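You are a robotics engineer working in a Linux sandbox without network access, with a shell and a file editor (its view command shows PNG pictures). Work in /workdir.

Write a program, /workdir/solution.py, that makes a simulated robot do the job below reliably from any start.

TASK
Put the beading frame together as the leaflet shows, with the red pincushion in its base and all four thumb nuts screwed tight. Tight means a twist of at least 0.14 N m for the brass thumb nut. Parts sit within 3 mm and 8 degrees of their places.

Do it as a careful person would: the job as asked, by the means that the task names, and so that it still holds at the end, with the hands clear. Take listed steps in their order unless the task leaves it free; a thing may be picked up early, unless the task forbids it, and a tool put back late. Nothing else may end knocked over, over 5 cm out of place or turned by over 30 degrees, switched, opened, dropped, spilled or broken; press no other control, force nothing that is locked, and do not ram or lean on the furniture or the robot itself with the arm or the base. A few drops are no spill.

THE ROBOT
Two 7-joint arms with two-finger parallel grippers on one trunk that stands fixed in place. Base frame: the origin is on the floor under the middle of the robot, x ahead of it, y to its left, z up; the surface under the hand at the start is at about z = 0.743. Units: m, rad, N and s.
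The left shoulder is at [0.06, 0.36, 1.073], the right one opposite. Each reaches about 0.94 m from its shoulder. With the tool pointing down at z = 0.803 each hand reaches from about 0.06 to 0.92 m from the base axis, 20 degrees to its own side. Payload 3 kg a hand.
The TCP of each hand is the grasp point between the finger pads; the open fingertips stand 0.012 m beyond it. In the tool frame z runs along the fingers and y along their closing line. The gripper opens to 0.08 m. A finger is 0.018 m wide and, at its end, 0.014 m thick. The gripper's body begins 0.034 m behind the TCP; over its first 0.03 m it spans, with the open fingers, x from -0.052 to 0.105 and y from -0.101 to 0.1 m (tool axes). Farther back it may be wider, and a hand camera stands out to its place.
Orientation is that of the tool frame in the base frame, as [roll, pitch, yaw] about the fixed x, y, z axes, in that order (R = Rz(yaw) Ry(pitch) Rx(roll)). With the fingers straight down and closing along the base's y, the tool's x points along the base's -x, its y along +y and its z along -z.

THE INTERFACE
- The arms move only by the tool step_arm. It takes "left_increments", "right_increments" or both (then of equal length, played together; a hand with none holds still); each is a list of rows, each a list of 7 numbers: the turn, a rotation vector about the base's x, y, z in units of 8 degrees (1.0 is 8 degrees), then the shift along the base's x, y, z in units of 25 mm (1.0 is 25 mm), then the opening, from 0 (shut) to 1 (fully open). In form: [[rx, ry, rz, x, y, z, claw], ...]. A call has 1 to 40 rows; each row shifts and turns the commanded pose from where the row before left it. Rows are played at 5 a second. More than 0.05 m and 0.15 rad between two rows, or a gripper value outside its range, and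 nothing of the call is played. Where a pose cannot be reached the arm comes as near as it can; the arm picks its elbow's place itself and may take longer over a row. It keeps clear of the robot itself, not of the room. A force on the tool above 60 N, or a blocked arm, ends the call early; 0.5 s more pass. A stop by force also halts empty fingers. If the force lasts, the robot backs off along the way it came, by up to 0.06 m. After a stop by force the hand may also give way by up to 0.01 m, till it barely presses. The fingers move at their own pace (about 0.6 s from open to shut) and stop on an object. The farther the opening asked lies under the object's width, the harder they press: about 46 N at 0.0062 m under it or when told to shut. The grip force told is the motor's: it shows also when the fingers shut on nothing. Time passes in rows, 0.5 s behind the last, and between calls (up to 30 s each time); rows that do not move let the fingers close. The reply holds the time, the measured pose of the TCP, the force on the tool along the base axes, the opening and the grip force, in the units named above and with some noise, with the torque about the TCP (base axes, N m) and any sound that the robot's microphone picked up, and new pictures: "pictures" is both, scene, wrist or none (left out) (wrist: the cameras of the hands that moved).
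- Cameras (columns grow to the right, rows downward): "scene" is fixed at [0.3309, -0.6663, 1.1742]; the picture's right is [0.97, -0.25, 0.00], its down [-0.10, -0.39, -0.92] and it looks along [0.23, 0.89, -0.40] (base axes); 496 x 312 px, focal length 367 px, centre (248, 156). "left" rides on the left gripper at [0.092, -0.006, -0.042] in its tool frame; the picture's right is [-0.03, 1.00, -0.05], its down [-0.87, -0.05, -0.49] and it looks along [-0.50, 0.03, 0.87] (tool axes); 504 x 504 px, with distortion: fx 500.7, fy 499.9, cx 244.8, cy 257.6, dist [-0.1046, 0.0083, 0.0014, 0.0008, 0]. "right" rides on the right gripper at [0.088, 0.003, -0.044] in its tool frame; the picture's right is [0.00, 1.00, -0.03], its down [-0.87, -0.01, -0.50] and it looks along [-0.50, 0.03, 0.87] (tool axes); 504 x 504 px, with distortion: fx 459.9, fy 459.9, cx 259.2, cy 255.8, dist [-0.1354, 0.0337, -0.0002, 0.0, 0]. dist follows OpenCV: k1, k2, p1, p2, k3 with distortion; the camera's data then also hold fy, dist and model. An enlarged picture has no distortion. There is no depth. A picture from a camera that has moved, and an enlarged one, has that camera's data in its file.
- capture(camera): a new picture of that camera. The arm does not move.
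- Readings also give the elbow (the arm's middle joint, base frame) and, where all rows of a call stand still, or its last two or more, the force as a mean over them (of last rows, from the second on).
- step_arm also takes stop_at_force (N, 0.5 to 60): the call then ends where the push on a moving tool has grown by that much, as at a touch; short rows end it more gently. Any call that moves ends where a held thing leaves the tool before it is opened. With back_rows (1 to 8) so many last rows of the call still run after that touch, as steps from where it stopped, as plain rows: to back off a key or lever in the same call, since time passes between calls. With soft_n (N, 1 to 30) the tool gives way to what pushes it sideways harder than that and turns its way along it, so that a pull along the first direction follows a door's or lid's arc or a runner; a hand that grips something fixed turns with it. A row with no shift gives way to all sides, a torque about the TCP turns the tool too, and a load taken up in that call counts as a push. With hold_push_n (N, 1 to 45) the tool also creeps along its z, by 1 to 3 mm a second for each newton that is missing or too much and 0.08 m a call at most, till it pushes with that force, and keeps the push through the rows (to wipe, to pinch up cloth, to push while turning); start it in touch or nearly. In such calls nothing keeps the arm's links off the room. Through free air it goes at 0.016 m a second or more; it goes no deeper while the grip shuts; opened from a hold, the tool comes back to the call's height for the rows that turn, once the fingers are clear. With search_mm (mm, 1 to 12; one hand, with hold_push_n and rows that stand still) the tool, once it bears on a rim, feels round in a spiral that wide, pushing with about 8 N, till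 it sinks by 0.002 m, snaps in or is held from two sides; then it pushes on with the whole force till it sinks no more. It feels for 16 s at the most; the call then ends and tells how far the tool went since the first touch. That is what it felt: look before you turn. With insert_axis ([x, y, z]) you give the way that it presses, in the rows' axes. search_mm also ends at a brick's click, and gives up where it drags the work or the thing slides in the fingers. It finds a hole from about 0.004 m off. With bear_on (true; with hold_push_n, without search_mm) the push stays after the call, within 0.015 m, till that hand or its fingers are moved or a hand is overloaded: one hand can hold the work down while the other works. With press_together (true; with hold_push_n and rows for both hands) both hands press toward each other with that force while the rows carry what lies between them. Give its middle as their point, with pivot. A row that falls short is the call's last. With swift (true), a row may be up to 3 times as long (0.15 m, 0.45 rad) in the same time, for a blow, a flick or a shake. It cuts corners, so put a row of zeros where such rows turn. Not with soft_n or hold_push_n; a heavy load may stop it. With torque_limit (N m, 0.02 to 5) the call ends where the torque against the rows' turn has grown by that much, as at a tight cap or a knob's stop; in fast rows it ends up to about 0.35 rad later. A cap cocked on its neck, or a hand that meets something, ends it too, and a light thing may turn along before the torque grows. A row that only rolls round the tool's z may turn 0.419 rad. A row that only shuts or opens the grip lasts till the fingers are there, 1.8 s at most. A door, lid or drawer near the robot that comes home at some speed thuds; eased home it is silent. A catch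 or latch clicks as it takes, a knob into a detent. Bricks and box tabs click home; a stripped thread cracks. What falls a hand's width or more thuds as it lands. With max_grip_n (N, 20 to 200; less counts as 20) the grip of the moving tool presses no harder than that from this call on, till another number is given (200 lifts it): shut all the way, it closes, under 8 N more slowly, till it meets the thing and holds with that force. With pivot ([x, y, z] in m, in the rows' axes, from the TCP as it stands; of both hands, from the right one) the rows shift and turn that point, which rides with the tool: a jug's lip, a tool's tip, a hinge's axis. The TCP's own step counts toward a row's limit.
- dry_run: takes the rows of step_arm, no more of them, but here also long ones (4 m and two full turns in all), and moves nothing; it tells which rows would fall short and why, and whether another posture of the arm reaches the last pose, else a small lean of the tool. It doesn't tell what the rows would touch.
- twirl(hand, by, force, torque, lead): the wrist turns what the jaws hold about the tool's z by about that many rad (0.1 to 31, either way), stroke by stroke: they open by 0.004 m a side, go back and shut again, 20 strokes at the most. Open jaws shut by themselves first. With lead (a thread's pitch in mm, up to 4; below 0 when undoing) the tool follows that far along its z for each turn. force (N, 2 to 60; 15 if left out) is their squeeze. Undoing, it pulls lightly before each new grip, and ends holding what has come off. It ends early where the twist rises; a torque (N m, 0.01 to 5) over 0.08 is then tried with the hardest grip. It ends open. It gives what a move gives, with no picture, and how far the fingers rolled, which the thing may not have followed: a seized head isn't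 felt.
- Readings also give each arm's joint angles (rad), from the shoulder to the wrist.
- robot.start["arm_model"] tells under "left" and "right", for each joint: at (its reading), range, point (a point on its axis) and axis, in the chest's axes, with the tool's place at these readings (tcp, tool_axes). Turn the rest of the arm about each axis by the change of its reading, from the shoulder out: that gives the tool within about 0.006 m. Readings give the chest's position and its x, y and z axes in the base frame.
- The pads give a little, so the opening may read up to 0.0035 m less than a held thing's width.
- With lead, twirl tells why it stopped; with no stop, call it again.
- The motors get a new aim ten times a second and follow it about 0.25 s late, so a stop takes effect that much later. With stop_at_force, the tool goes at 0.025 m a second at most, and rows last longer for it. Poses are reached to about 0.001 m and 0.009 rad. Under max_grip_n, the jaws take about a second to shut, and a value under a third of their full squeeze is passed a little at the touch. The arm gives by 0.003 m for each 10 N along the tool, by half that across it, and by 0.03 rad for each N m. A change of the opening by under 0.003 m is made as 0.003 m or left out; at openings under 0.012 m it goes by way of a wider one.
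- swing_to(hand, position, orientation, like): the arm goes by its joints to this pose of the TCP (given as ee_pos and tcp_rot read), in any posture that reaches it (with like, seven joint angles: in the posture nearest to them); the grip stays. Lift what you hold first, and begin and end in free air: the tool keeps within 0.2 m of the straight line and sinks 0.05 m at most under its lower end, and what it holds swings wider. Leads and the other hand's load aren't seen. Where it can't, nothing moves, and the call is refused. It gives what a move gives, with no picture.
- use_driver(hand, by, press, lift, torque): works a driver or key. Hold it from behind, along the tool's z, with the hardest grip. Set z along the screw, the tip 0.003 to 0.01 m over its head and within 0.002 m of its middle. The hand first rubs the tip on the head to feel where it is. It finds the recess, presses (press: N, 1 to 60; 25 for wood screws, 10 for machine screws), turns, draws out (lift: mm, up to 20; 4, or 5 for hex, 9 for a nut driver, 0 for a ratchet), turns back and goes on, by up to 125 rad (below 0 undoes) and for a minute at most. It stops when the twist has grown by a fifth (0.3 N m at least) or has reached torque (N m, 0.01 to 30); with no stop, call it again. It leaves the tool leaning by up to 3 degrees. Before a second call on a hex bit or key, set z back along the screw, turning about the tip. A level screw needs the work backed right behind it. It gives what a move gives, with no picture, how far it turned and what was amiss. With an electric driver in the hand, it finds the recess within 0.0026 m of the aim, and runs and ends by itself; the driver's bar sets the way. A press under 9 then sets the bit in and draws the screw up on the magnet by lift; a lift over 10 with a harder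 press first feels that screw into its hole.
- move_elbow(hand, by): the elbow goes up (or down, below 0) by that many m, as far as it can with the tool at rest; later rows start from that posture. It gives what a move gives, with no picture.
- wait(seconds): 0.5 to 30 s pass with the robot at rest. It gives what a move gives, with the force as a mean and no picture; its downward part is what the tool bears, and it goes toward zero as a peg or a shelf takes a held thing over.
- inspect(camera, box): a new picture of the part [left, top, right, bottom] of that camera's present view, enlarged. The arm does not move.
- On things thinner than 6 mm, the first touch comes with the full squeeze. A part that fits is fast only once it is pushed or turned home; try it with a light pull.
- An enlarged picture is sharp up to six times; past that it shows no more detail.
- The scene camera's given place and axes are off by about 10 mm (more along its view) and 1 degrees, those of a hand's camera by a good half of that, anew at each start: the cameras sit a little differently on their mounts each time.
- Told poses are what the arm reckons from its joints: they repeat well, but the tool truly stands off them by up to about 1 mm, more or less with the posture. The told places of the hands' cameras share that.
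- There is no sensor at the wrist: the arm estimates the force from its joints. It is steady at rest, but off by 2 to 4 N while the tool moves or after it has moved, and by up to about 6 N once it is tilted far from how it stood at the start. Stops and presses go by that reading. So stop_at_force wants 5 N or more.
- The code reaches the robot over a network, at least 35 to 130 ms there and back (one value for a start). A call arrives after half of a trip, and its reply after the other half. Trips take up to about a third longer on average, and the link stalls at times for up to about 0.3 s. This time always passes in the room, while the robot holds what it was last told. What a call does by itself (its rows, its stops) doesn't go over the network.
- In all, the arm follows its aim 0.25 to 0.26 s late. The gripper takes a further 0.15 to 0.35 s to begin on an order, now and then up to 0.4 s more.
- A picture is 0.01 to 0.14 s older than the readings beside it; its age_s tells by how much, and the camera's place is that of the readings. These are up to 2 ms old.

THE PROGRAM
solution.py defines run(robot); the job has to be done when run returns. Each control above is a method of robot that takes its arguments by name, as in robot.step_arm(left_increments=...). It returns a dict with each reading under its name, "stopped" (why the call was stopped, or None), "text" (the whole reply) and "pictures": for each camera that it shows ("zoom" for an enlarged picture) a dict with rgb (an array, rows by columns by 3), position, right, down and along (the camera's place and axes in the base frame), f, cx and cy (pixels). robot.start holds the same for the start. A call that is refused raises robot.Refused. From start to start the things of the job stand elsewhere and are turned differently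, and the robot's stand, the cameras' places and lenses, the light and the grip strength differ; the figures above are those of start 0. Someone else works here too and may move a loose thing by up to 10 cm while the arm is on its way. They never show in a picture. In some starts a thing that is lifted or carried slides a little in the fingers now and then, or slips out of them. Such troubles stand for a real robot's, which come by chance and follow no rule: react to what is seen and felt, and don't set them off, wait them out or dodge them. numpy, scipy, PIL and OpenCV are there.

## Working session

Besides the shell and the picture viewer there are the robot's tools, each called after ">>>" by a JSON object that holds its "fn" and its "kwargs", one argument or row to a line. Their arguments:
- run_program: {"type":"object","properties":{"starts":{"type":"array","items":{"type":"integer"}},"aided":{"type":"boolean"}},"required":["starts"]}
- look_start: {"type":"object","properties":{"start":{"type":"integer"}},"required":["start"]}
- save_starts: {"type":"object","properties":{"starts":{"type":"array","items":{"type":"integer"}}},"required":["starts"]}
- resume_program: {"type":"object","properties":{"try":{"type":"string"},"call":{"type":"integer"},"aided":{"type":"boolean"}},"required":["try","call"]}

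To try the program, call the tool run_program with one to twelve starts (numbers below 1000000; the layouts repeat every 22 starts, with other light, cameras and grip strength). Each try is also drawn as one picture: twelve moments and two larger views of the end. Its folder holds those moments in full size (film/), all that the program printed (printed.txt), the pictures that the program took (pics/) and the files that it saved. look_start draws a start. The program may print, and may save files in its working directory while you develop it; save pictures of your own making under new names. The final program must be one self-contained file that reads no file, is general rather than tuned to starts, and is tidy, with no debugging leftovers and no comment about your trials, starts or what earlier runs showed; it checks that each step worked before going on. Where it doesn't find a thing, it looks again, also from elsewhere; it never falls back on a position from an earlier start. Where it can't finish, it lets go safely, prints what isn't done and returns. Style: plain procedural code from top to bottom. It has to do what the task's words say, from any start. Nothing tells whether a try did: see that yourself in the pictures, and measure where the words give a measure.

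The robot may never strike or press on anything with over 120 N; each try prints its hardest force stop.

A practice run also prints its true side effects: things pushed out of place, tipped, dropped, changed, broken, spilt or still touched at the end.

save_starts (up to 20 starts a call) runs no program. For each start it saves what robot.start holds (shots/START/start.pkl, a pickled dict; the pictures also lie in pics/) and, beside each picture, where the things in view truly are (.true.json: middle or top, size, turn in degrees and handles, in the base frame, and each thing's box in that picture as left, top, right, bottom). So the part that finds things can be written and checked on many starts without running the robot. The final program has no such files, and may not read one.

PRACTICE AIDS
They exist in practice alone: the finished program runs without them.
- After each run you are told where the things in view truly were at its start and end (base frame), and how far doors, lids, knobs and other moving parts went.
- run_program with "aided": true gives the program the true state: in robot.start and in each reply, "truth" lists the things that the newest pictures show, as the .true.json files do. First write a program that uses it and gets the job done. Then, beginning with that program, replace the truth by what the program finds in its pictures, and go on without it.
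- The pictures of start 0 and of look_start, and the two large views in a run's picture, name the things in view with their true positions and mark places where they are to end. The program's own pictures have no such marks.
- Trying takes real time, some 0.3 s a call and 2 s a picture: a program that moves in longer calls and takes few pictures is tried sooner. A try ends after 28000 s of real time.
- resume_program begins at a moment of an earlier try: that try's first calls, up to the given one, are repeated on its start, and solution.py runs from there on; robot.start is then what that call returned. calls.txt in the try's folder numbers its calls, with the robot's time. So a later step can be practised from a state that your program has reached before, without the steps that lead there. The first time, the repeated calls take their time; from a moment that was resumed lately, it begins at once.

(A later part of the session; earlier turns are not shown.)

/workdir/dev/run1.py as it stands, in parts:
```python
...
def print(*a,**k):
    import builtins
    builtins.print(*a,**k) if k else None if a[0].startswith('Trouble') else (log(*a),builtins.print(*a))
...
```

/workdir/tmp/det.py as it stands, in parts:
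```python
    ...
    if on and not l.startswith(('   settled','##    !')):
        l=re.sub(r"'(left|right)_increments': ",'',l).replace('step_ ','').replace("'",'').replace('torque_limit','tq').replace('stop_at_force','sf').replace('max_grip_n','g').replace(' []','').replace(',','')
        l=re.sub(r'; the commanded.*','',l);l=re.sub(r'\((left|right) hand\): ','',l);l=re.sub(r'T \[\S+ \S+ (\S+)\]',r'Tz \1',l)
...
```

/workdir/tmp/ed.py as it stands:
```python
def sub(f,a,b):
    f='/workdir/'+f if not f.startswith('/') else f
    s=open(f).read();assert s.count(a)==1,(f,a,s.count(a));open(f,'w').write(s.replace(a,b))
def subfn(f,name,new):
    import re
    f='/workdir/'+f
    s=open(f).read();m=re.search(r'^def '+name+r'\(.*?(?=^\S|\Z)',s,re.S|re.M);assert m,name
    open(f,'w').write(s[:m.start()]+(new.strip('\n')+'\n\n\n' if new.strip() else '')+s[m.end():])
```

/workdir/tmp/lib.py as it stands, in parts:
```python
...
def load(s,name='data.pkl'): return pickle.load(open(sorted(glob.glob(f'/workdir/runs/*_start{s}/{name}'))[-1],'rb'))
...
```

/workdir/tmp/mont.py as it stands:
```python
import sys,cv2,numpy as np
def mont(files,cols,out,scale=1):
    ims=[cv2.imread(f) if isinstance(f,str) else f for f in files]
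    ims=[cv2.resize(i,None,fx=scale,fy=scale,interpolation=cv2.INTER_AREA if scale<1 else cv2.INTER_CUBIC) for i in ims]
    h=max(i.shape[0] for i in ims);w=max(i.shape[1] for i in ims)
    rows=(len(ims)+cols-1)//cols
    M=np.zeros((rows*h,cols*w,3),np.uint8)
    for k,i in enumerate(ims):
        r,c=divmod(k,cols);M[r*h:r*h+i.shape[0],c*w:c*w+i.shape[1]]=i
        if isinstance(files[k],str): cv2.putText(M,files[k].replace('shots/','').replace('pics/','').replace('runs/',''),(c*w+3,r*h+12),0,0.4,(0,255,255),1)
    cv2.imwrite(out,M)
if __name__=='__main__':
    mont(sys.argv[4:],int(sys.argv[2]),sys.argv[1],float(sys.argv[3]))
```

```bash
cd /workdir && cat src/20_arm.py dev/log.py dev/run1.py tmp/turned.py; ls runs | tail -20
```

```text
# ---------------------------------------------------------------- the arms

UPPER_ARM, FOREARM, FOREARM_BEND = 0.3266, 0.3928, 0.2116
WRIST_OFFSET, TOOL_LENGTH = 0.088, 0.207
LONGEST_SPAN, EASY_SPAN = 0.716, 0.71
ROLL_RANGE = (-3.55, 1.98)
FULL_OPENING = 0.08


def shoulder(hand):
    return np.array([0.06, 0.36 * SIDE[hand], 1.073])


def arm_shape(hand, tip, along):
    """Elbow, wrist, forearm direction and wrist offset direction of an arm that keeps its elbow up."""
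    flange = tip - TOOL_LENGTH * along
    forearm = unit((flange - shoulder(hand)) * [1, 1, 0]) - 0.35 * Z
    for _ in range(5):
        outward = unit(forearm - dot(forearm, along)[..., None] * along)
        wrist = flange - WRIST_OFFSET * outward
        line = unit(wrist - shoulder(hand))
        span = np.clip(length(wrist - shoulder(hand)), 0.1, UPPER_ARM + FOREARM - 1e-6)[..., None]
        part = (span ** 2 + UPPER_ARM ** 2 - FOREARM ** 2) / (2 * span)
        elbow = shoulder(hand) + part * line + np.sqrt(UPPER_ARM ** 2 - part ** 2) * unit(Z - line * line[..., 2:])
        link = unit(wrist - elbow)
        forearm = np.cos(FOREARM_BEND) * link - np.sin(FOREARM_BEND) * unit(Z - link * link[..., 2:])
    return elbow, wrist, forearm, outward


def wrist_roll(hand, tool):
    """The angle of the last joint at that tool pose."""
    along, back = tool[..., :3, 2], -tool[..., :3, 0]
    outward = arm_shape(hand, place_of(tool), along)[3]
    angle = SIDE[hand] * np.arctan2(dot(np.cross(back, outward), along), dot(back, outward))
    return wrap(angle - np.mean(ROLL_RANGE)) + np.mean(ROLL_RANGE)


def rolled(hand, tip, along, roll):
    """The tool pose with that tip, direction and angle of the last joint."""
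    outward = arm_shape(hand, tip, along)[3]
    across = SIDE[hand] * np.sin(roll) * np.cross(along, outward) - np.cos(roll) * outward
    return pose(tip, np.stack([across, np.cross(along, across), along], -1))


def strain(hand, tool):
    """0 where the arm reaches the tool pose with ease, 1 or more where it does not reach it."""
    along = tool[..., :3, 2]
    _, wrist, forearm, _ = arm_shape(hand, place_of(tool), along)
    span = length(wrist - shoulder(hand))
    radius = length((wrist - shoulder(hand))[..., :2])
    bend = np.arccos(np.clip(dot(forearm, along), -1, 1))
    roll = abs(wrist_roll(hand, tool) - np.mean(ROLL_RANGE)) - np.ptp(ROLL_RANGE) / 2
    twist = np.arccos(np.clip(dot(unit(np.cross(forearm, along)), unit(np.cross(Z, forearm))), -1, 1))
    crossing = np.min([length((point - shoulder(OTHER[hand]))[..., :2]) for point in (wrist, place_of(tool))], axis=0)
    return np.max([1 + (span - LONGEST_SPAN) / 0.056, (0.30 - radius) / 0.08, (0.55 - bend) / 0.25, (0.34 - crossing) / 0.06,
                   (twist - 0.9) / 0.6, 1 + roll / 0.3, 0 * span], axis=0)


def tool_path(hand, start, end):
    """Tool poses along the straight line, turning the way that keeps the last joint in its range."""
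    rolls = wrist_roll(hand, start), wrist_roll(hand, end)
    shift = place_of(end) - place_of(start)
    twist = turn_vector(rot_of(end) @ rot_of(start).T)
    steps = int(max(length(shift) / 0.035, length(twist) / 0.11, abs(rolls[1] - rolls[0]) / 0.11)) + 1
    share = np.linspace(0, 1, steps + 1)[1:, None]
    tips = place_of(start) + share * shift
    if abs(rolls[1] - rolls[0]) < 1.0:
        return pose(tips, turn(share * twist) @ rot_of(start))
    along = turn(share * turn_between(start[:3, 2], end[:3, 2])) @ start[:3, 2]
    return rolled(hand, tips, along, rolls[0] + share * (rolls[1] - rolls[0]))


def joint_axes(job, hand):
    """Direction and a point of each joint's axis as the arm stands now."""
    model, chain, axes = job["now"]["arm_model"][hand], pose(job["now"]["chest position"]), []
    for axis, point, change in zip(unit(np.array(model["axis"])), np.array(model["point"]),
                                   np.subtract(job["now"][hand + "_joint angles"], model["at"])):
        axes.append((rotate(chain, axis), apply(chain, point)))
        chain = chain @ pose(point, turn(axis * change)) @ pose(-point)
    return axes


def call(job, control, **arguments):
    reply = getattr(job["robot"], control)(**arguments)
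    job["now"].update(reply)
    job["at_rest"] = control in ("wait", "inspect")
    return reply


def tool_pose(job, hand):
    now = job["now"]
    return pose(now[hand + "_ee_pos"], Rotation.from_euler("xyz", now[hand + "_tcp_rot"]).as_matrix())


def holding(job, hand):
    return job["held"] if job["held"] and job["held"]["hand"] == hand else None


def apart(one, two, distance=0.006):
    return length(place_of(one) - place_of(two)) > distance or length(turn_vector(rot_of(one) @ rot_of(two).T)) > 0.06


def follow(job, hand, path, exact=True, **options):
    """Plays the tool poses as rows. Tells whether a stop that the options ask for ended the move."""
    rows, last = [], job["aim"][hand]
    for tool in path:
        twist, shift = turn_vector(rot_of(tool) @ rot_of(last).T), place_of(tool) - place_of(last)
        only_rolls = length(shift) + length(np.cross(twist, tool[:3, 2])) < 1e-9
        parts = int(max(length(twist) / (0.4 if only_rolls else 0.14), length(shift) / 0.045)) + 1
        rows += [[*(twist / (8 * DEG) / parts), *(shift / 0.025 / parts), job["opening"][hand] / FULL_OPENING]] * parts
        last = tool
    for first in range(0, len(rows), 40):
        stopped = call(job, "step_arm", **{hand + "_increments": np.round(rows[first:first + 40], 7).tolist()}, **options)["stopped"]
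        if stopped:
            break
    reached = tool_pose(job, hand)
    job["aim"][hand] = reached if stopped or apart(reached, last) or "hold_push_n" in options else last
    if (held := holding(job, hand)) and (job["now"][hand + "_grip_width"] < 0.5 * held["width"] or "left the tool" in str(stopped)):
        job.update(held=None, last_seen=place_of(reached), searches=0)
        job["opening"][hand] = FULL_OPENING
        raise RuntimeError(f"the {held['kind']} left the fingers")
    if (stopped or exact and apart(reached, last, 0.01)) and not options.keys() & {"stop_at_force", "torque_limit", "hold_push_n"}:
        raise RuntimeError(f"the {hand} hand did not get there: {stopped or 'out of reach'}")
    return bool(stopped)


def move(job, hand, tool, **options):
    return follow(job, hand, tool_path(hand, job["aim"][hand], tool), **options)


def lift_elbow(job, hand):
    """Brings the elbow back up if it has swung out, since reach and clearance are planned with it up."""
    tool = job["aim"][hand]
    if job["now"][hand + "_elbow"][2] < arm_shape(hand, place_of(tool), tool[:3, 2])[0][2] - 0.022:
        call(job, "move_elbow", hand=hand, by=0.4)
        job["aim"][hand] = tool_pose(job, hand)


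def centre_elbow(job, hand):
    """Brings the elbow exactly over the line from shoulder to wrist. The hand has to be in free air."""
    lift_elbow(job, hand)
    tool, angles = job["aim"][hand], job["now"][hand + "_joint angles"]
    x, y, _ = arm_shape(hand, place_of(tool), tool[:3, 2])[1] - shoulder(hand)
    if abs(angles[2]) > 0.18:
        with contextlib.suppress(job["robot"].Refused):
            call(job, "swing_to", hand=hand, position=place_of(tool).tolist(),
                 orientation=Rotation.from_matrix(rot_of(tool)).as_euler("xyz").tolist(),
                 like=[float(-SIDE[hand] * np.arctan2(y, x)), angles[1], 0.0, *angles[3:]])


def wall_gap(job, points):
    foot, normal = job["wall"]
    return (foot - points) @ normal


def cruise(job, hand, path):
    """Follows a path through free air. Where the arm has little room it goes bit by bit, so that the elbow cannot drift out."""
    tight = wall_gap(job, arm_shape(hand, place_of(path), path[:, :3, 2])[0]).min() < 0.3
    tight |= "maps" in job and room_under(arm_points(hand, path)[:, 5:], job["maps"]["arm"]).min() < 0.07
    for piece in np.array_split(path, 1 + tight * (len(path) // 7)):
        if tight:
            centre_elbow(job, hand)
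        follow(job, hand, piece, exact=False)
    (centre_elbow if tight else lift_elbow)(job, hand)


def cruise_to(job, hand, tool):
    cruise(job, hand, tool_path(hand, job["aim"][hand], tool))


def settle(job, hand, tool, tolerance=0.3 * MM, **options):
    """Moves to the pose and takes out the sideways error that friction in the joints leaves."""
    for _ in range(6):
        if move(job, hand, tool, **options):
            return True
        reached = tool_pose(job, hand)
        shift, twist = place_of(reached) - place_of(tool), turn_vector(rot_of(reached) @ rot_of(tool).T)
        if length(shift[:2]) < tolerance and abs(twist[2]) < tolerance / 0.08:
            break
        job["aim"][hand] = pose(place_of(tool) + 0.6 * shift, turn(0.5 * twist) @ rot_of(tool))
    return False


def set_opening(job, hand, opening, **options):
    job["opening"][hand] = min(opening, FULL_OPENING)
    follow(job, hand, [job["aim"][hand]], **options)




import pickle,time as _t,os as _os
np.set_printoptions(precision=1,suppress=True,linewidth=250)
_LOG=open('log.txt','w');_DET=open('detail.txt','w');_N=[0];_V=open('views.seq','wb');_T0=_t.time();_TR={}
_NM={'cushion':'red pincushion','leg':'frame leg','slat':'side slat','roller':'taped roller','nut':'brass thumb nut'}
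def log(*a):
    print(_N[0],*a,file=_LOG,flush=True);print('##',*a,file=_DET,flush=True)
def _d(a,b):
    return '%s %s'%((place_of(b)-place_of(a))*1e3,turn_vector(rot_of(b)@rot_of(a).T)/DEG)
_call=call
def call(job,control,**k):
    r=_call(job,control,**k);_N[0]+=1
    h=k.get('hand') or k.get('camera') or ('left' if 'left_increments' in k else 'right' if 'right_increments' in k else job.get('_h','left'));job['_h']=h
    ex=[l for l in r['text'].split('\n') if not l.startswith(('left_','right_','chest','left joints','right joints','clock','stops so far'))]
    if control!='inspect' and (control!='wait' or ex): print(_N[0],job['now'].get('clock'),control[:5],h[0],{a:(len(b) if 'incr' in a else b) for a,b in k.items()},np.array(job['now'][h+'_ee_pos'])*1e3,'F',job['now'][h+'_wrist_force'],'T',job['now'][h+'_torque'],'w',job['now'][h+'_grip_width'],'j7',job['now'][h+'_joint angles'][6],ex,file=_DET,flush=True)
    for l in ex:
        if control!='inspect' and not any(s in l for s in('as much as was asked','so far','arm can: row 1','torque grew','fingers rolled','strokes:','twist at the wrist')): log('   !',l[:150])
    return r
_picture=picture
def picture(job,hand,*a,**k):
    v=_picture(job,hand,*a,**k);v['n']=_N[0];v['tool']=tool_pose(job,hand);v['truth']=job['now'].get('truth');v['held']=job['held'] and dict(job['held'])
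    pickle.dump({k:(cv2.imencode('.png',x)[1] if k=='rgb' else np.packbits(x>0) if k=='open' else x) for k,x in v.items()},_V);_V.flush()
    return v
def _wrap(name,after):
    f=globals()[name]
    def g(*a,**k):
        pre=a[0]['held']['frame'] if name=='check_hold' else None
        r=f(*a,**k);after(r if pre is None else pre,*a,**k);return r
    globals()[name]=g
_F=[None]
def _fit(r,*a,**k): _F.append(r);del _F[:-30]
_wrap('fit',_fit)
_wrap('examine',lambda r,job,v,kind,g:log('  examine',kind,(place_of(r[0])-place_of(g))*1e3,'tilt %.0f'%(np.arccos(np.clip(r[0][2,2],-1,1))/DEG),'%.2f'%r[1]))
_wrap('study',lambda *a:_TR.update(st=1))
_wrap('plan_move',lambda *a:0)
_wrap('reconsider',lambda *a:(_TR.pop('st',0),log('reconsidered')))
_wrap('best_move',lambda p,*a:_TR.pop('st',0) and log('TAKE',p['part']['kind'],p['hand'],place_of(p['tool'])*1e3,'cost %.1f tilt %.0f open %.0f'%(p['cost'],np.arccos(min(1,-p['tool'][2,2]))/DEG,p['opening']*1e3),'stopover' if p['stopover'] else ''))
_wrap('check_hold',lambda pre,job:log('  hold',_d(pre,job['held']['frame']),'%.2f'%_TR['h'],'w',job['now'][job['held']['hand']+'_grip_width']))
_wrap('measure_seat',lambda r,job,h,seat,rot:log('  seat',place_of(r)*1e3,_d(seat_frame(job,seat),r),'%.2f %.2f'%(_F[-2][1],_F[-1][1]),'tilt %.0f'%(np.arccos(min(1,-rot[2,2]))/DEG)))
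_wrap('settle',lambda r,job,h,tool,*a,**k:print('   settled',r,_d(tool,tool_pose(job,h)),file=_DET))
_wrap('lower',lambda r,job,tool,t,e:log('  lower',_d(tool,tool_pose(job,job['held']['hand']))))
_wrap('check_seat',lambda r,job,h,seat:log('  sits',_d(seat_frame(job,seat),_F[-1][0]),'%.2f'%_F[-1][1],'t',job['now']['clock'],'real %.0f'%(_t.time()-_T0)))
_wrap('take_stock',lambda r,job,*a:log('stock',place_of(job['base'])*1e3,'%.4f'%job['scale'],[(p['kind'][0],round(p['score']*100)) for p in job['loose']]))
_wrap('fit_hold',lambda r,*a:_TR.update(h=r[1]))
_wrap('start_thread',lambda r,*a:log('  started %.1f'%r))
_wrap('measure_nut',lambda r,job,h,seat,rot:log('  nut',h,(place_of(r[0])-place_of(seat_frame(job,seat)))*1e3,'gap %.1f turned %.1f tilt %.0f'%(r[1]*1e3,seat['turned'],np.arccos(min(1,-rot[2,2]))/DEG),_TR.pop('r',''),'t',job['now']['clock'],'real %.0f'%(_t.time()-_T0)))
_wrap('make_stroke',lambda r,*a:_TR.update(r=_TR.get('r','')+(' L%.1f:%.0f'%(r[0],r[1]*100) if a[4]==20 else ' %.0f'%(r[1]*100))))
def _save(job,name):
    pickle.dump({k:v for k,v in job.items() if k not in('robot','maps','shapes')}|{'things':np.float16(job.get('things',0))},open(name,'wb'))
def _restore(robot,path):
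    job=pickle.load(open(path,'rb'));job['robot']=robot;job.setdefault('failures',[]);job.setdefault('first_seen',list(job['loose']));job['now'].update(robot.start);job['things']=np.float32(job['things'])
    job['shapes']={k:make_shape(d,job['scale'],True) for k,d in DRAWINGS.items()};job['grasps']={k:list_grasps(job,k) for k in COUNTS};job['maps']=obstacles(job);_N[0]=int(path.split('ck')[-1][:-4]);return job
_wrap('twirl',lambda r,*a:_TR.update(r=_TR.get('r','')+' W%.1f%s'%(r[0],'!' if r[1] else '')))

_next=next_step;_run=run
def next_step(job):
    try: _next(job)
    except Exception as e:
        log('TROUBLE',repr(e));_TR['bad']=_TR.get('bad',0)+1
        if _TR['bad']>=18: raise KeyError('too many')
        raise
    finally: _save(job,f'ck{_N[0]}.pkl')
def print(*a,**k):
    import builtins
    builtins.print(*a,**k) if k else None if a[0].startswith('Trouble') else (log(*a),builtins.print(*a))
def run(robot):
    try: _run(robot)
    except Exception:
        import traceback;log(traceback.format_exc()[-500:])
    import resource;log('peak MB',resource.getrusage(resource.RUSAGE_SELF).ru_maxrss//1024,'cpu %.0f'%_t.process_time())
from lib import *
for d in sorted(glob.glob('/workdir/runs/'+sys.argv[1])):
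    if not os.path.exists(d+'/views.seq'): continue
    F=open(d+'/views.seq','rb');out=[];last=None
    try:
      while F.peek(1):
        v=pickle.load(F)
        R=[t for t in (v['truth'] or []) if t['name']=='taped roller']
        if not R: continue
        k=[x for x in R[0] if x in('middle','centre')][0];a=[x for x in R[0] if 'turn' in x or 'yaw' in x][0]
        R=[t for t in R if t[k][2]>.815]
        if not R: continue
        h=R[0][a]
        if last is not None and abs(wrap(h-last,180))>1.5: out.append((v['n'],round(wrap(h-last,180))))
        last=h
    except Exception as e: out.append(repr(e))
    if last is not None: print(os.path.basename(d),out)
039_start301
039_start302
039_start303
039_start304
039_start305
040_start301
040_start305
041_start301
042_start301
043_start301
044_start301
045_start301
046_start301
047_start301
048_start142
048_start16
048_start274
048_start301
048_start302
048_start305
```

```bash
cd /workdir && for r in 048_start16 048_start301 048_start302 048_start305 048_start274; do echo == $r; grep -E "  nut |TROUBLE" runs/$r/log.txt | cut -c1-330; done; cd tmp; python3 turned.py '048*'
```

```text
== 048_start16
640   nut left [-2.5  1.   0.8] gap 5.2 turned 3.7 tilt 0  t 900.8 real 668
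724   nut left [-2.1  1.   1.1] gap 0.7 turned 36.9 tilt 0  L4.2:8 L4.2:3 L4.2:-7 L4.2:1 L4.2:-5 L4.2:0 W4.1! 16 14 18 5 19 26 29 28 t 1073.4 real 999
777   nut right [-1.4  1.1  0.5] gap 5.3 turned 3.7 tilt 0  t 1159.0 real 1102
868   nut right [-1.   1.4  0.7] gap 0.7 turned 37.9 tilt 0  L4.2:18 L4.2:1 L4.2:-1 L4.2:0 L4.2:11 L4.2:10 W4.1! 11 11 17 15 26 27 17 15 7 28 t 1347.8 real 1497
919   nut right [-1.   1.   0.5] gap 5.5 turned 2.4 tilt 0  t 1422.1 real 1578
1003   nut right [-1.   0.9  0.7] gap 0.7 turned 35.5 tilt 0  L4.2:3 L4.2:7 L4.2:2 L4.2:3 L4.2:1 L4.2:4 L1.5:9 W3.0! 7 W0.1! 13 25 10 25 31 t 1602.5 real 1956
1064   nut left [-1.   0.6  0.4] gap 6.0 turned 1.8 tilt 23  t 1703.6 real 2049
1268 TROUBLE RuntimeError('the frame is not where it was')
1278   nut left [-0.2 -0.6  2. ] gap 0.8 turned 40.0 tilt 0  L2.4:6 L2.4:0 L1.2:-2 L2.4:16 L2.4:29 L2.4:-11 L2.4:-13 L2.4:4 L2.4:2 L2.4:12 L2.4:12 L2.4:2 -2 -1 2 -2 1 0 1 6 -4 -1 1 -13 0 5 17 33 17 23 17 17 7 29 t 2159.4 real 3156
== 048_start301
615   nut left [ 0.1 -0.1 -0.7] gap 6.5 turned 3.7 tilt 0  t 826.2 real 633
752 TROUBLE RuntimeError('the frame is not where it was')
758   nut left [ 0.1 -0.2  0.5] gap 0.5 turned 44.9 tilt 0  L4.2:-1 L4.2:-3 L4.2:-1 L4.2:0 L4.2:5 L4.2:1 W0.4! 2 W4.2 W3.4! 5 W0.1! 10 21 20 19 20 9 15 23 21 14 29 18 28 t 1154.5 real 1466
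810   nut right [-0.6 -0.3  0.8] gap 5.5 turned 3.7 tilt 0  t 1245.1 real 1601
941 TROUBLE RuntimeError('the frame is not where it was')
947   nut right [ 0.1 -0.5 -0.5] gap 1.2 turned 44.7 tilt 0  L4.2:-10 L4.2:5 L4.2:0 L4.2:-4 L4.2:6 L4.2:-4 W4.2 W4.2 W0.4! 10 11 15 18 13 19 12 23 14 17 24 8 16 32 t 1545.7 real 2280
999   nut left [-0.5 -0.4 -0.2] gap 6.3 turned 1.3 tilt 0  t 1650.9 real 2392
1102   nut left [ 2.4  1.1 -0.5] gap 1.4 turned 42.4 tilt 0  L4.2:0 L4.2:3 L4.2:0 L4.2:3 L4.2:-3 L4.2:-2 L2.6:0 W4.2 W4.2 W0.1! 9 10 14 19 24 21 19 28 22 t 1892.2 real 3059
1145 TROUBLE RuntimeError('the place for the nut is not where it was')
1176   nut left [ 0.9 -0.8  0.9] gap 5.5 turned 2.4 tilt 0  t 2011.0 real 3202
1269   nut left [ 0.7 -2.2  0.2] gap 0.5 turned 40.9 tilt 0  L4.2:4 L4.2:0 L4.2:4 L4.2:-3 L4.2:1 L4.2:6 L1.5:-3 W4.2 W4.2 W0.1! 8 10 32 13 26 23 t 2229.1 real 3770
== 048_start302
620   nut left [-0.4 -0.3  0.3] gap 4.8 turned 3.7 tilt 0  t 924.8 real 685
693   nut left [-0.5 -0.5  0.3] gap 0.7 turned 35.4 tilt 0  L4.2:1 L4.2:1 L4.2:1 L4.2:4 L4.2:1 L4.2:1 W4.1! 13 12 23 30 24 t 1084.0 real 991
721 TROUBLE RuntimeError('the nut has moved')
765   nut right [-0.2 -0.2  0.8] gap 4.7 turned 2.4 tilt 0  t 1217.8 real 1115
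855   nut right [ 0.1 -0.2  1.1] gap 0.3 turned 36.0 tilt 0  L4.2:1 L4.2:2 L4.2:-12 L4.2:1 L4.2:1 L4.2:-1 L1.5:1 W3.0! 9 12 13 19 26 13 35 40 t 1403.5 real 1491
912   nut right [-0.3 -0.2  1.1] gap 4.1 turned 3.7 tilt 0  t 1490.9 real 1599
1011   nut right [-0.3 -0.1 -0.1] gap 0.7 turned 38.5 tilt 0  L4.2:1 L4.2:-18 L4.2:2 L4.2:3 L4.2:0 L4.2:10 W4.2! 14 11 19 27 19 11 16 14 41 9 30 t 1684.6 real 1996
1064   nut left [ 0.1 -0.3 -0.5] gap 5.4 turned 1.8 tilt 23  t 1791.0 real 2105
1217   nut left [-0.1 -1.  -0.5] gap 0.7 turned 36.5 tilt 23  L2.4:1 L2.4:1 L2.4:1 L2.4:1 L2.4:1 L2.4:-1 L2.4:7 L2.4:-7 L2.4:7 L2.4:0 L2.4:0 L1.2:0 2 -2 -2 2 2 3 1 9 11 15 18 23 19 23 25 t 2129.3 real 2852
== 048_start305
564 TROUBLE RuntimeError('the roller cannot be brought there as it is held')
583 TROUBLE RuntimeError('the roller cannot be brought there as it is held')
777 TROUBLE RuntimeError('something kept the fingers from the nut')
834   nut right [0.9 0.1 1. ] gap 6.2 turned 3.7 tilt 0  t 1229.6 real 918
926   nut right [ 0.6 -0.   0.5] gap 0.3 turned 43.2 tilt 0  L4.2:0 L4.2:-10 L4.2:-1 L4.2:-7 L4.2:1 L4.2:-5 W4.2 W4.2 W3.0! 11 23 21 12 25 25 t 1472.6 real 1418
972   nut right [ 0.8 -0.2  1.2] gap 6.1 turned 2.1 tilt 0  t 1552.7 real 1516
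1216   nut right [ 1.2 -0.   1.4] gap 0.2 turned 46.0 tilt 0  L2.6:3 L2.6:2 L2.6:-10 L2.6:-9 L2.6:2 L2.6:2 L2.6:2 L2.6:-1 L2.6:2 L2.6:0 L0.7:2 3 1 2 2 2 3 2 2 2 2 2 1 3 -4 2 3 2 0 2 2 3 4 1 1 9 2 1 2 19 25 10 16 23 26 t 2142.1 real 2841
1274   nut left [0.4 0.2 0.5] gap 6.0 turned 1.3 tilt 0  t 2241.5 real 2944
1371   nut left [0.3 0.1 0.7] gap 0.2 turned 43.8 tilt 0  L4.2:4 L4.2:1 L4.2:0 L4.2:5 L4.2:4 L4.2:0 L2.6:-6 W4.2 W4.2 W3.0! 10 9 14 12 32 35 35 t 2498.9 real 3466
1423   nut left [0.4 0.7 0.5] gap 6.0 turned 1.6 tilt 22  t 2588.6 real 3563
1691   nut left [1.1 0.1 0.5] gap 0.3 turned 46.0 tilt 22  L2.4:-7 L2.4:2 L2.4:-11 L2.4:0 L2.4:3 L2.4:1 L2.4:-4 L2.4:8 L2.4:3 L2.4:3 L2.4:2 L1.5:3 5 2 2 3 2 2 -2 3 2 4 2 4 2 0 4 4 3 3 1 4 5 -7 -2 8 1 2 -5 10 6 7 12 25 22 22 t 3211.0 real 4952
== 048_start274
694   nut left [0.1 0.4 0.2] gap 5.4 turned 3.7 tilt 0  t 936.8 real 731
792   nut left [ 0.2  0.3 -0.1] gap 1.2 turned 40.3 tilt 0  L4.2:1 L4.2:-2 L4.2:-3 L4.2:3 L4.2:1 L4.2:1 W4.2 W1.3! 7 W0.1! 16 25 9 47 9 20 19 16 13 31 t 1159.2 real 1179
846   nut right [-0.7  1.1  0.5] gap 5.5 turned 1.3 tilt 0  t 1247.0 real 1259
970   nut right [-0.7  1.4  0.8] gap 0.3 turned 42.0 tilt 0  L4.2:-4 L4.2:3 L4.2:1 L4.2:3 L4.2:2 L4.2:3 L2.6:-3 W4.2 W1.3! 9 22 16 23 13 19 15 10 13 17 28 14 21 23 26 t 1489.5 real 1746
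1024   nut left [-0.3 -0.2  0.3] gap 5.3 turned 3.7 tilt 0  t 1578.8 real 1850
1125   nut left [0.1 0.1 0.2] gap 0.5 turned 39.9 tilt 0  L4.2:0 L4.2:2 L4.2:0 L4.2:1 L4.2:17 L4.2:6 W4.2 W1.4! 10 9 8 10 31 14 10 23 7 21 40 t 1777.3 real 2223
1186   nut right [-0.2  1.3  1. ] gap 4.8 turned 3.7 tilt 8  t 1879.7 real 2319
1333   nut right [-0.1  1.7  0.6] gap 0.4 turned 40.3 tilt 8  L4.2:4 L4.2:-10 L4.2:1 L4.2:2 L4.2:-1 L4.2:3 -1 -9 3 2 0 14 -11 -2 -2 3 4 0 0 4 29 20 18 6 32 21 19 20 23 t 2236.8 real 3194
048_start142 [(605, -83), (652, 82), (656, 44), (665, 22), (671, 32)]
048_start16 [(505, -15), (510, 77), (564, -64), (567, 63), (1252, 86)]
048_start274 [(558, -17), (562, -66), (606, 82), (611, -82)]
048_start301 [(497, -83), (737, -8), (926, -12), (1099, -4), (1266, -2)]
048_start302 [(497, 48), (501, 24), (506, -9)]
048_start305 [(550, -86), (559, 22), (564, 17), (568, -39), (578, 22), (583, 17), (611, 7), (647, -90), (650, -68), (654, -29)]
```

```bash
cd /workdir && tail -40 runs/048_start142/log.txt | cut -c1-220; ls runs/048_start142
```

```text
1385 TAKE roller right [821.  204.9 743.4] cost 50.3 tilt 180 open 50000 
1396   examine roller [ 0.2  0.5 -0. ] tilt 1 0.60
1396 reconsidered
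1407   examine roller [-0.  -0.1 -0. ] tilt 179 0.63
1443 stock [672.5 130.1 761.3] 0.9750 [('r', 70), ('n', 75), ('n', 69), ('n', 60), ('n', 58)]
1443 TROUBLE RuntimeError('the roller cannot be brought to its place')
1443 TAKE roller right [820.9 204.9 743.4] cost 50.3 tilt 180 open 50000 
1454   examine roller [-0.   0.4  0.2] tilt 180 0.71
1454 reconsidered
1465   examine roller [ 0.1 -0.2  0.1] tilt 1 0.52
1501 stock [672.6 129.9 761.3] 0.9750 [('r', 72), ('n', 75), ('n', 69), ('n', 60), ('n', 58)]
1501 TROUBLE RuntimeError('the roller cannot be brought to its place')
1501 TAKE roller right [821.  204.9 743.1] cost 50.3 tilt 180 open 50000 
1512   examine roller [0.3 0.3 0.4] tilt 1 0.63
1512 reconsidered
1523   examine roller [-0.2  0.1  0.2] tilt 179 0.60
1559 stock [672.6 130.  761.3] 0.9750 [('r', 71), ('n', 75), ('n', 69), ('n', 60), ('n', 58)]
1559 TROUBLE RuntimeError('the roller cannot be brought to its place')
1559 TAKE roller right [821.1 204.9 743.2] cost 50.3 tilt 180 open 50000 
1570   examine roller [0.2 0.3 0.6] tilt 179 0.59
1570 reconsidered
1581   examine roller [-0.2  0.  -0.4] tilt 179 0.61
1617 stock [672.5 130.  761.3] 0.9750 [('r', 71), ('n', 75), ('n', 69), ('n', 60), ('n', 58)]
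1617 TROUBLE RuntimeError('the roller cannot be brought to its place')
1617 most recent call last):
  File "solution.py", line 2394, in run
    try: _run(robot)
         ~~~~^^^^^^^
  File "solution.py", line 2320, in run
    troubles += not succeeds(next_step, job)
                    ~~~~~~~~^^^^^^^^^^^^^^^^
  File "solution.py", line 2308, in succeeds
    step(job, *arguments)
    ~~~~^^^^^^^^^^^^^^^^^
  File "solution.py", line 2387, in next_step
    if _TR['bad']>=18: raise KeyError('too many')
                       ^^^^^^^^^^^^^^^^^^^^^^^^^^
KeyError: 'too many'

1617 peak MB 472 cpu 319
calls.txt
ck1037.pkl
ck1048.pkl
ck1095.pkl
ck1106.pkl
ck1153.pkl
ck1164.pkl
ck1211.pkl
ck1222.pkl
ck123.pkl
ck1269.pkl
ck1280.pkl
ck1327.pkl
ck1338.pkl
ck1385.pkl
ck1396.pkl
ck144.pkl
ck1443.pkl
ck1454.pkl
ck148.pkl
ck1501.pkl
ck1512.pkl
ck1559.pkl
ck1570.pkl
ck1617.pkl
ck171.pkl
ck197.pkl
ck220.pkl
ck242.pkl
ck251.pkl
ck281.pkl
ck305.pkl
ck333.pkl
ck362.pkl
ck392.pkl
ck423.pkl
ck447.pkl
ck469.pkl
ck496.pkl
ck522.pkl
ck546.pkl
ck574.pkl
ck599.pkl
ck608.pkl
ck629.pkl
ck652.pkl
ck688.pkl
ck699.pkl
ck747.pkl
ck758.pkl
ck805.pkl
ck816.pkl
ck863.pkl
ck874.pkl
ck921.pkl
ck932.pkl
ck979.pkl
ck990.pkl
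detail.txt
film
film.png
log.txt
pics
printed.txt
solution.py
views.seq
```

```bash
cd /workdir && awk '$1>=1120 && $1<=1250' runs/048_start16/detail.txt | grep -E -A1 "torque_limit': 0.3" | grep -v '^--' | sed -e "s/'left_increments'/n/; s/'torque_limit'/tl/" | cut -c1-200
```

```text
1140 1870.8 step_ l {n: 39, tl: 0.3} [846.6 146.  867.2] F [-0.3, -0.2, -2.0] T [-0.16, -0.19, 0.05] w 0.0234 j7 0.908 ['stopped in row 24 (left hand): the torque grew by the amount asked; the command
1141 1871.8 step_ l {n: 1} [846.6 146.  867.1] F [-0.1, -0.2, -3.0] T [-0.17, -0.22, 0.07] w 0.0343 j7 0.908 []
1144 1882.3 step_ l {n: 39, tl: 0.3} [847.  146.  866.3] F [-0.2, -0.1, 1.1] T [0.12, -0.04, -0.05] w 0.0238 j7 0.677 []
1145 1883.6 step_ l {n: 1} [847.  146.1 866.3] F [1.0, -1.1, -3.0] T [0.04, -0.05, -0.04] w 0.0347 j7 0.675 []
1149 1889.8 step_ l {n: 39, tl: 0.3} [846.9 145.5 866.6] F [-1.0, 0.7, -0.6] T [-0.22, -0.22, 0.0] w 0.0234 j7 1.105 ['stopped in row 8 (left hand): the torque grew by the amount asked; the commanded 
1150 1890.8 step_ l {n: 1} [846.9 145.5 866.5] F [-0.8, 0.6, -1.8] T [-0.23, -0.21, -0.02] w 0.0355 j7 1.103 []
1153 1901.4 step_ l {n: 39, tl: 0.3} [847.  146.2 866.3] F [-0.3, 0.4, -2.6] T [-0.13, -0.11, -0.01] w 0.0238 j7 0.836 ['stopped in row 29 (left hand): the torque grew by the amount asked; the command
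1154 1902.3 step_ l {n: 1} [847.  146.3 866.2] F [0.1, 0.6, -3.2] T [-0.11, -0.09, 0.01] w 0.0347 j7 0.836 []
1158 1907.6 step_ l {n: 39, tl: 0.3} [846.5 145.9 865.9] F [-0.7, 0.2, -1.4] T [-0.17, -0.27, 0.07] w 0.0238 j7 1.133 ['stopped in row 6 (left hand): the torque grew by the amount asked; the commanded
1159 1908.7 step_ l {n: 1} [846.5 145.8 865.8] F [-0.7, -0.4, -2.1] T [-0.19, -0.29, 0.06] w 0.0347 j7 1.133 []
1162 1919.0 step_ l {n: 39, tl: 0.3} [846.8 146.2 866.4] F [-2.3, 0.0, 3.6] T [-0.18, -0.1, 0.12] w 0.0238 j7 0.684 []
1163 1920.6 step_ l {n: 1} [846.7 146.3 866.4] F [-1.1, 0.2, -1.1] T [-0.14, -0.17, 0.12] w 0.0347 j7 0.684 []
1167 1933.9 step_ l {n: 39, tl: 0.3} [846.4 146.1 866.6] F [0.9, -0.2, -1.3] T [-0.2, -0.1, 0.28] w 0.0238 j7 0.695 ['stopped in row 39 (left hand): the torque grew by the amount asked; the commanded 
1168 1934.9 step_ l {n: 1} [846.3 146.1 866.4] F [0.8, -0.3, -2.5] T [-0.23, -0.12, 0.27] w 0.0347 j7 0.695 []
1172 1946.7 step_ l {n: 39, tl: 0.3} [846.5 146.2 866.7] F [-0.9, 0.0, 2.5] T [0.11, -0.13, -0.01] w 0.023 j7 0.691 []
1173 1948.2 step_ l {n: 1} [846.3 146.2 867.1] F [0.2, -0.1, -2.2] T [0.07, -0.21, -0.07] w 0.0351 j7 0.691 []
1179 1963.0 step_ l {n: 39, tl: 0.3} [847.  146.8 866.6] F [0.5, 1.5, 0.5] T [0.1, -0.28, -0.1] w 0.0238 j7 0.684 []
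1180 1964.2 step_ l {n: 1} [846.8 146.4 865. ] F [-0.3, -0.4, -3.6] T [-0.18, -0.25, -0.06] w 0.0347 j7 0.686 []
1184 1975.8 step_ l {n: 39, tl: 0.3} [846.6 145.8 867.8] F [-2.2, 0.7, 1.7] T [-0.03, -0.24, -0.05] w 0.023 j7 0.688 []
1185 1977.4 step_ l {n: 1} [846.6 145.9 867.8] F [-1.0, 0.2, -2.4] T [0.0, -0.24, -0.04] w 0.0351 j7 0.688 []
1191 1990.6 step_ l {n: 39, tl: 0.3} [846.4 146.3 866.9] F [-1.9, 0.4, 1.8] T [-0.03, -0.19, -0.13] w 0.0234 j7 0.689 []
1192 1992.0 step_ l {n: 1} [846.2 146.2 866.9] F [-1.1, -0.8, -2.2] T [-0.14, -0.21, -0.14] w 0.0343 j7 0.693 []
1197 2005.9 step_ l {n: 39, tl: 0.3} [846.7 146.3 866. ] F [-1.8, 1.3, 1.6] T [-0.18, -0.31, -0.19] w 0.0238 j7 0.695 []
1198 2007.2 step_ l {n: 1} [846.3 146.2 863.8] F [0.2, 0.8, -1.6] T [-0.32, -0.15, -0.06] w 0.0347 j7 0.686 []
1202 2018.6 step_ l {n: 39, tl: 0.3} [846.9 145.9 866.8] F [-2.2, 0.7, 1.4] T [-0.05, -0.13, -0.1] w 0.023 j7 0.698 []
1203 2020.4 step_ l {n: 1} [847.  146.  866.9] F [-0.8, 0.5, -2.9] T [-0.09, -0.24, -0.1] w 0.0355 j7 0.698 []
1208 2035.2 step_ l {n: 39, tl: 0.3} [847.1 146.  866.4] F [0.1, 0.9, 1.9] T [-0.13, 0.08, -0.08] w 0.0238 j7 0.7 []
1209 2036.8 step_ l {n: 1} [847.1 146.  866.4] F [0.7, 1.2, -2.8] T [-0.18, -0.02, -0.13] w 0.0347 j7 0.7 []
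1214 2051.7 step_ l {n: 39, tl: 0.3} [846.7 146.  866.5] F [-0.7, 0.1, 1.6] T [-0.21, 0.14, 0.03] w 0.023 j7 0.705 []
1215 2053.3 step_ l {n: 1} [846.6 146.2 866.6] F [0.1, -0.7, -2.8] T [-0.13, -0.05, -0.14] w 0.0351 j7 0.703 []
1220 2060.3 step_ l {n: 11, tl: 0.3} [846.7 145.4 866.8] F [-1.7, 2.1, 2.0] T [-0.27, -0.03, 0.16] w 0.0238 j7 0.955 []
1221 2061.7 step_ l {n: 1} [846.6 145.4 866.7] F [-0.6, 1.4, -2.6] T [-0.26, -0.27, -0.17] w 0.0347 j7 0.955 []
1225 2066.9 step_ l {n: 11, tl: 0.3} [846.4 146.1 867. ] F [0.2, 0.7, -1.1] T [-0.22, -0.07, 0.1] w 0.0238 j7 0.909 ['stopped in row 6 (left hand): the torque grew by the amount asked; the commanded p
1226 2067.8 step_ l {n: 1} [846.3 146.  866.8] F [0.0, 0.4, -2.4] T [-0.2, 0.0, -0.07] w 0.0347 j7 0.908 []
1229 2073.1 step_ l {n: 11, tl: 0.3} [846.6 146.2 865.7] F [0.5, -0.7, -0.7] T [-0.07, -0.02, 0.11] w 0.0238 j7 1.143 ['stopped in row 5 (left hand): the torque grew by the amount asked; the commanded
1230 2074.0 step_ l {n: 1} [846.4 146.2 865.8] F [-0.6, -0.5, -1.4] T [-0.03, 0.02, -0.12] w 0.0347 j7 1.14 []
1233 2079.5 step_ l {n: 11, tl: 0.3} [846.6 145.5 866.6] F [-1.9, 1.2, 1.5] T [-0.12, -0.18, 0.07] w 0.0238 j7 0.946 []
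1234 2080.9 step_ l {n: 1} [846.4 145.2 866.6] F [0.1, 0.1, -0.8] T [-0.09, 0.05, -0.1] w 0.0347 j7 0.946 []
1238 2087.5 step_ l {n: 11, tl: 0.3} [846.1 146.4 866.8] F [-0.3, -0.6, -0.8] T [-0.07, -0.31, 0.1] w 0.0238 j7 0.86 ['stopped in row 11 (left hand): the torque grew by the amount asked; the commanded
1239 2088.5 step_ l {n: 1} [846.1 146.4 866.7] F [-1.8, -0.1, -1.4] T [-0.04, -0.41, -0.07] w 0.0347 j7 0.852 []
1243 2093.3 step_ l {n: 11, tl: 0.3} [846.5 145.5 866.1] F [-0.5, -0.1, -1.2] T [-0.04, -0.07, 0.08] w 0.0234 j7 1.145 ['stopped in row 5 (left hand): the torque grew by the amount asked; the commande
1244 2094.5 step_ l {n: 1} [846.5 145.5 866. ] F [-0.3, 0.0, -2.0] T [-0.02, -0.05, 0.01] w 0.0343 j7 1.145 []
1247 2099.5 step_ l {n: 11, tl: 0.3} [846.6 145.8 866.3] F [-0.1, 0.7, -2.3] T [-0.26, -0.02, 0.19] w 0.0238 j7 1.014 ['stopped in row 8 (left hand): the torque grew by the amount asked; the commanded
1248 2100.7 step_ l {n: 1} [846.6 145.9 866.3] F [0.0, 1.1, -3.4] T [-0.16, -0.1, -0.1] w 0.0347 j7 1.005 []
```

```bash
cd /workdir && cat tmp/lib.py tmp/ed.py | head -60; cat > tmp/edge.py <<'E'
import json,glob
xs=[]
for d in sorted(glob.glob('/workdir/shots/*')):
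    m=9
    for f in glob.glob(d+'/pics/*.true.json'):
        T=json.load(open(f));T=T if isinstance(T,list) else T.get('things',T)
        for t in T:
            p=t.get('middle') or t.get('top')
            if p and p[2]>.7: m=min(m,p[0])
    xs.append(round(m,2))
print(xs)
E
python3 tmp/edge.py
```

```text
import glob,pickle,sys,time,os
sys.path.insert(0,'/workdir/tmp')
from mont import mont
for _f in sorted(glob.glob('/workdir/src/*.py')): exec(compile(open(_f).read(),_f,'exec'))
np.set_printoptions(precision=3,suppress=True,linewidth=200)
def load(s,name='data.pkl'): return pickle.load(open(sorted(glob.glob(f'/workdir/runs/*_start{s}/{name}'))[-1],'rb'))
def bgr(v): return v['rgb'][...,::-1].copy()
def overlay(v,items,k=1):
    im=cv2.resize(bgr(v),None,fx=k,fy=k,interpolation=cv2.INTER_CUBIC)
    for sh,f in items:
        P=visible_edges(sh,f,place_of(v['frame']))[0]
        for q in project(v,P):
            if abs(q).max()<2000: cv2.circle(im,tuple((((q+.5)*k-.5)*16).astype(int).tolist()),14,(0,255,0),-1,cv2.LINE_AA,4)
    return im
def paramfit(groups,draw,p,reaches=(2,1.5,1,1,.6,.6)):
    p=np.array(p,float)
    for reach in reaches:
        A=[];b=[];w=[]
        for gi,g in enumerate(groups):
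            views,f,s=g;sh=make_shape(draw(p+1e-4),s);D=[(make_shape(draw(p+1e-4+1e-6*e),s)['points']-sh['points'])/1e-9 for e in np.eye(len(p))]
            for v,P,N,off,pl,px in collect_edges(views,sh,f,reach*MM):
                idx=length(apply(inverse(f),P)[:,None]-sh['points']).argmin(1)
                r=np.zeros((len(P),len(p)+6*len(groups)));r[:,:len(p)]=np.array([dot(rotate(f,d[idx]),N) for d in D]).T
                r[:,len(p)+6*gi:len(p)+6*gi+6]=motion_rows(P,N,f);A.append(r);b.append(off);w.append(pl)
        st=robust_step(np.vstack(A),np.concatenate(b),np.concatenate(w),.3*reach*MM,np.r_[[.002]*len(p),np.tile([.03]*3+[.002]*3,len(groups))],0)
        p+=st[:len(p)]*1e3
        for gi,g in enumerate(groups): g[1]=nudged(g[1],st[len(p)+6*gi:len(p)+6*gi+6])
    return p
def data(S):
    D=load(S);job=D['job']
    for v in D['survey']+D['cal']+[v for n in D['near'] for v in n[2]]: v['frame']=v['told']@job['mount_error'][v['hand']];job['held']=None;job['now']={h+'_grip_width':.08 for h in HANDS};v['open']=open_pixels(job,v['hand'],v,v['frame']@inverse(camera_in_tool(job,v['hand'])))
    job['shapes']={k:make_shape(d,job['scale'],True) for k,d in DRAWINGS.items()}
    return D,job
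def heat(H,top=.31): return cv2.applyColorMap(np.uint8(np.clip(np.sqrt(np.maximum(H,0)/top),0,1)*255),cv2.COLORMAP_TURBO)
def ortho(views,z,cell=.005):
    P=cell_places(new_area((.1,-.85),(1.1,1.9),cell));A=[]
    for v in views:
        px=project(v,at_height(P,z));a=sample(bgr(v).astype(np.float32),px);a[~in_picture(v,px)]=np.nan;A.append(a)
    import warnings;warnings.simplefilter('ignore')
    return np.uint8(np.nan_to_num(np.nanmedian(A,0)))
NAMES={'cushion':'red pincushion','leg':'frame leg','slat':'side slat','roller':'taped roller','nut':'brass thumb nut'}
TC={'cushion':9,'leg':36,'slat':0,'roller':0,'nut':0}
def terr(job,truth,p):
    c=apply(p['frame'],Z*TC[p['kind']]*MM*job['scale']);d=[length(c-t['centre']) for t in truth[NAMES[p['kind']]]]
    return int(np.argmin(d)),min(d)*1e3
def run_dir(R): return glob.glob(f'/workdir/runs/{R}')[0]
def views(R,a=0,b=1e9):
    V=[]
    if os.path.exists(run_dir(R)+'/views.pkl'): V=pickle.load(open(run_dir(R)+'/views.pkl','rb'))
    else:
        F=open(run_dir(R)+'/views.seq','rb')
        while F.peek(1): V.append(pickle.load(F))
    V=[v for v in V if a<=v['n']<=b]
    for v in V:
        v['rgb']=cv2.imdecode(v['rgb'],1);h,w=v['rgb'].shape[:2];v['open']=np.float32(np.unpackbits(v['open'])[:h*w].reshape(h,w))
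    return {v['n']:v for v in V}
def ck(R,n=None,maps=False):
    L=sorted(int(p.split('ck')[-1][:-4]) for p in glob.glob(run_dir(R)+'/ck*.pkl'));n=max(k for k in L if n is None or k<=n)
    job=pickle.load(open(run_dir(R)+f'/ck{n}.pkl','rb'));job['things']=np.float32(job['things']);job.setdefault('failures',[]);job.setdefault('first_seen',list(job['loose']))
    job['shapes']={k:make_shape(d,job['scale'],maps) for k,d in DRAWINGS.items()}
[9, 9, 9, 9, 9, 9, 9, 9, 9, 9, 9, 9, 9, 9, 9, 9, 9, 9, 9, 9, 9, 9, 9, 9, 9, 9, 9, 9, 9, 9, 9, 9]
```

```bash
cd /workdir && ls shots/0 shots/0/pics; head -c 600 shots/0/pics/*scene.true.json
```

```text
shots/0:
pics
start.pkl

shots/0/pics:
000_left.json
000_left.png
000_left.true.json
000_right.json
000_right.png
000_right.true.json
000_scene.json
000_scene.png
000_scene.true.json
{"time_s": 0.0, "things": [{"name": "red pincushion", "centre": [0.76, -0.07, 0.766], "size": [0.04, 0.04, 0.045], "yaw": 88.0, "tilt": 0, "foot_top_z": [0.743, 0.788], "box": [365, 182, 385, 204]}, {"name": "frame leg", "centre": [0.702, -0.054, 0.796], "size": [0.019, 0.019, 0.097], "yaw": 71.0, "tilt": 0, "foot_top_z": [0.748, 0.845], "box": [341, 160, 353, 197]}, {"name": "frame leg", "centre": [0.685, -0.103, 0.796], "size": [0.019, 0.019, 0.097], "yaw": 157.0, "tilt": 0, "foot_top_z": [0.748, 0.845], "box": [345, 171, 359, 211]}, {"name": "frame leg", "centre": [0.652, -0.037, 0.796], "s
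```

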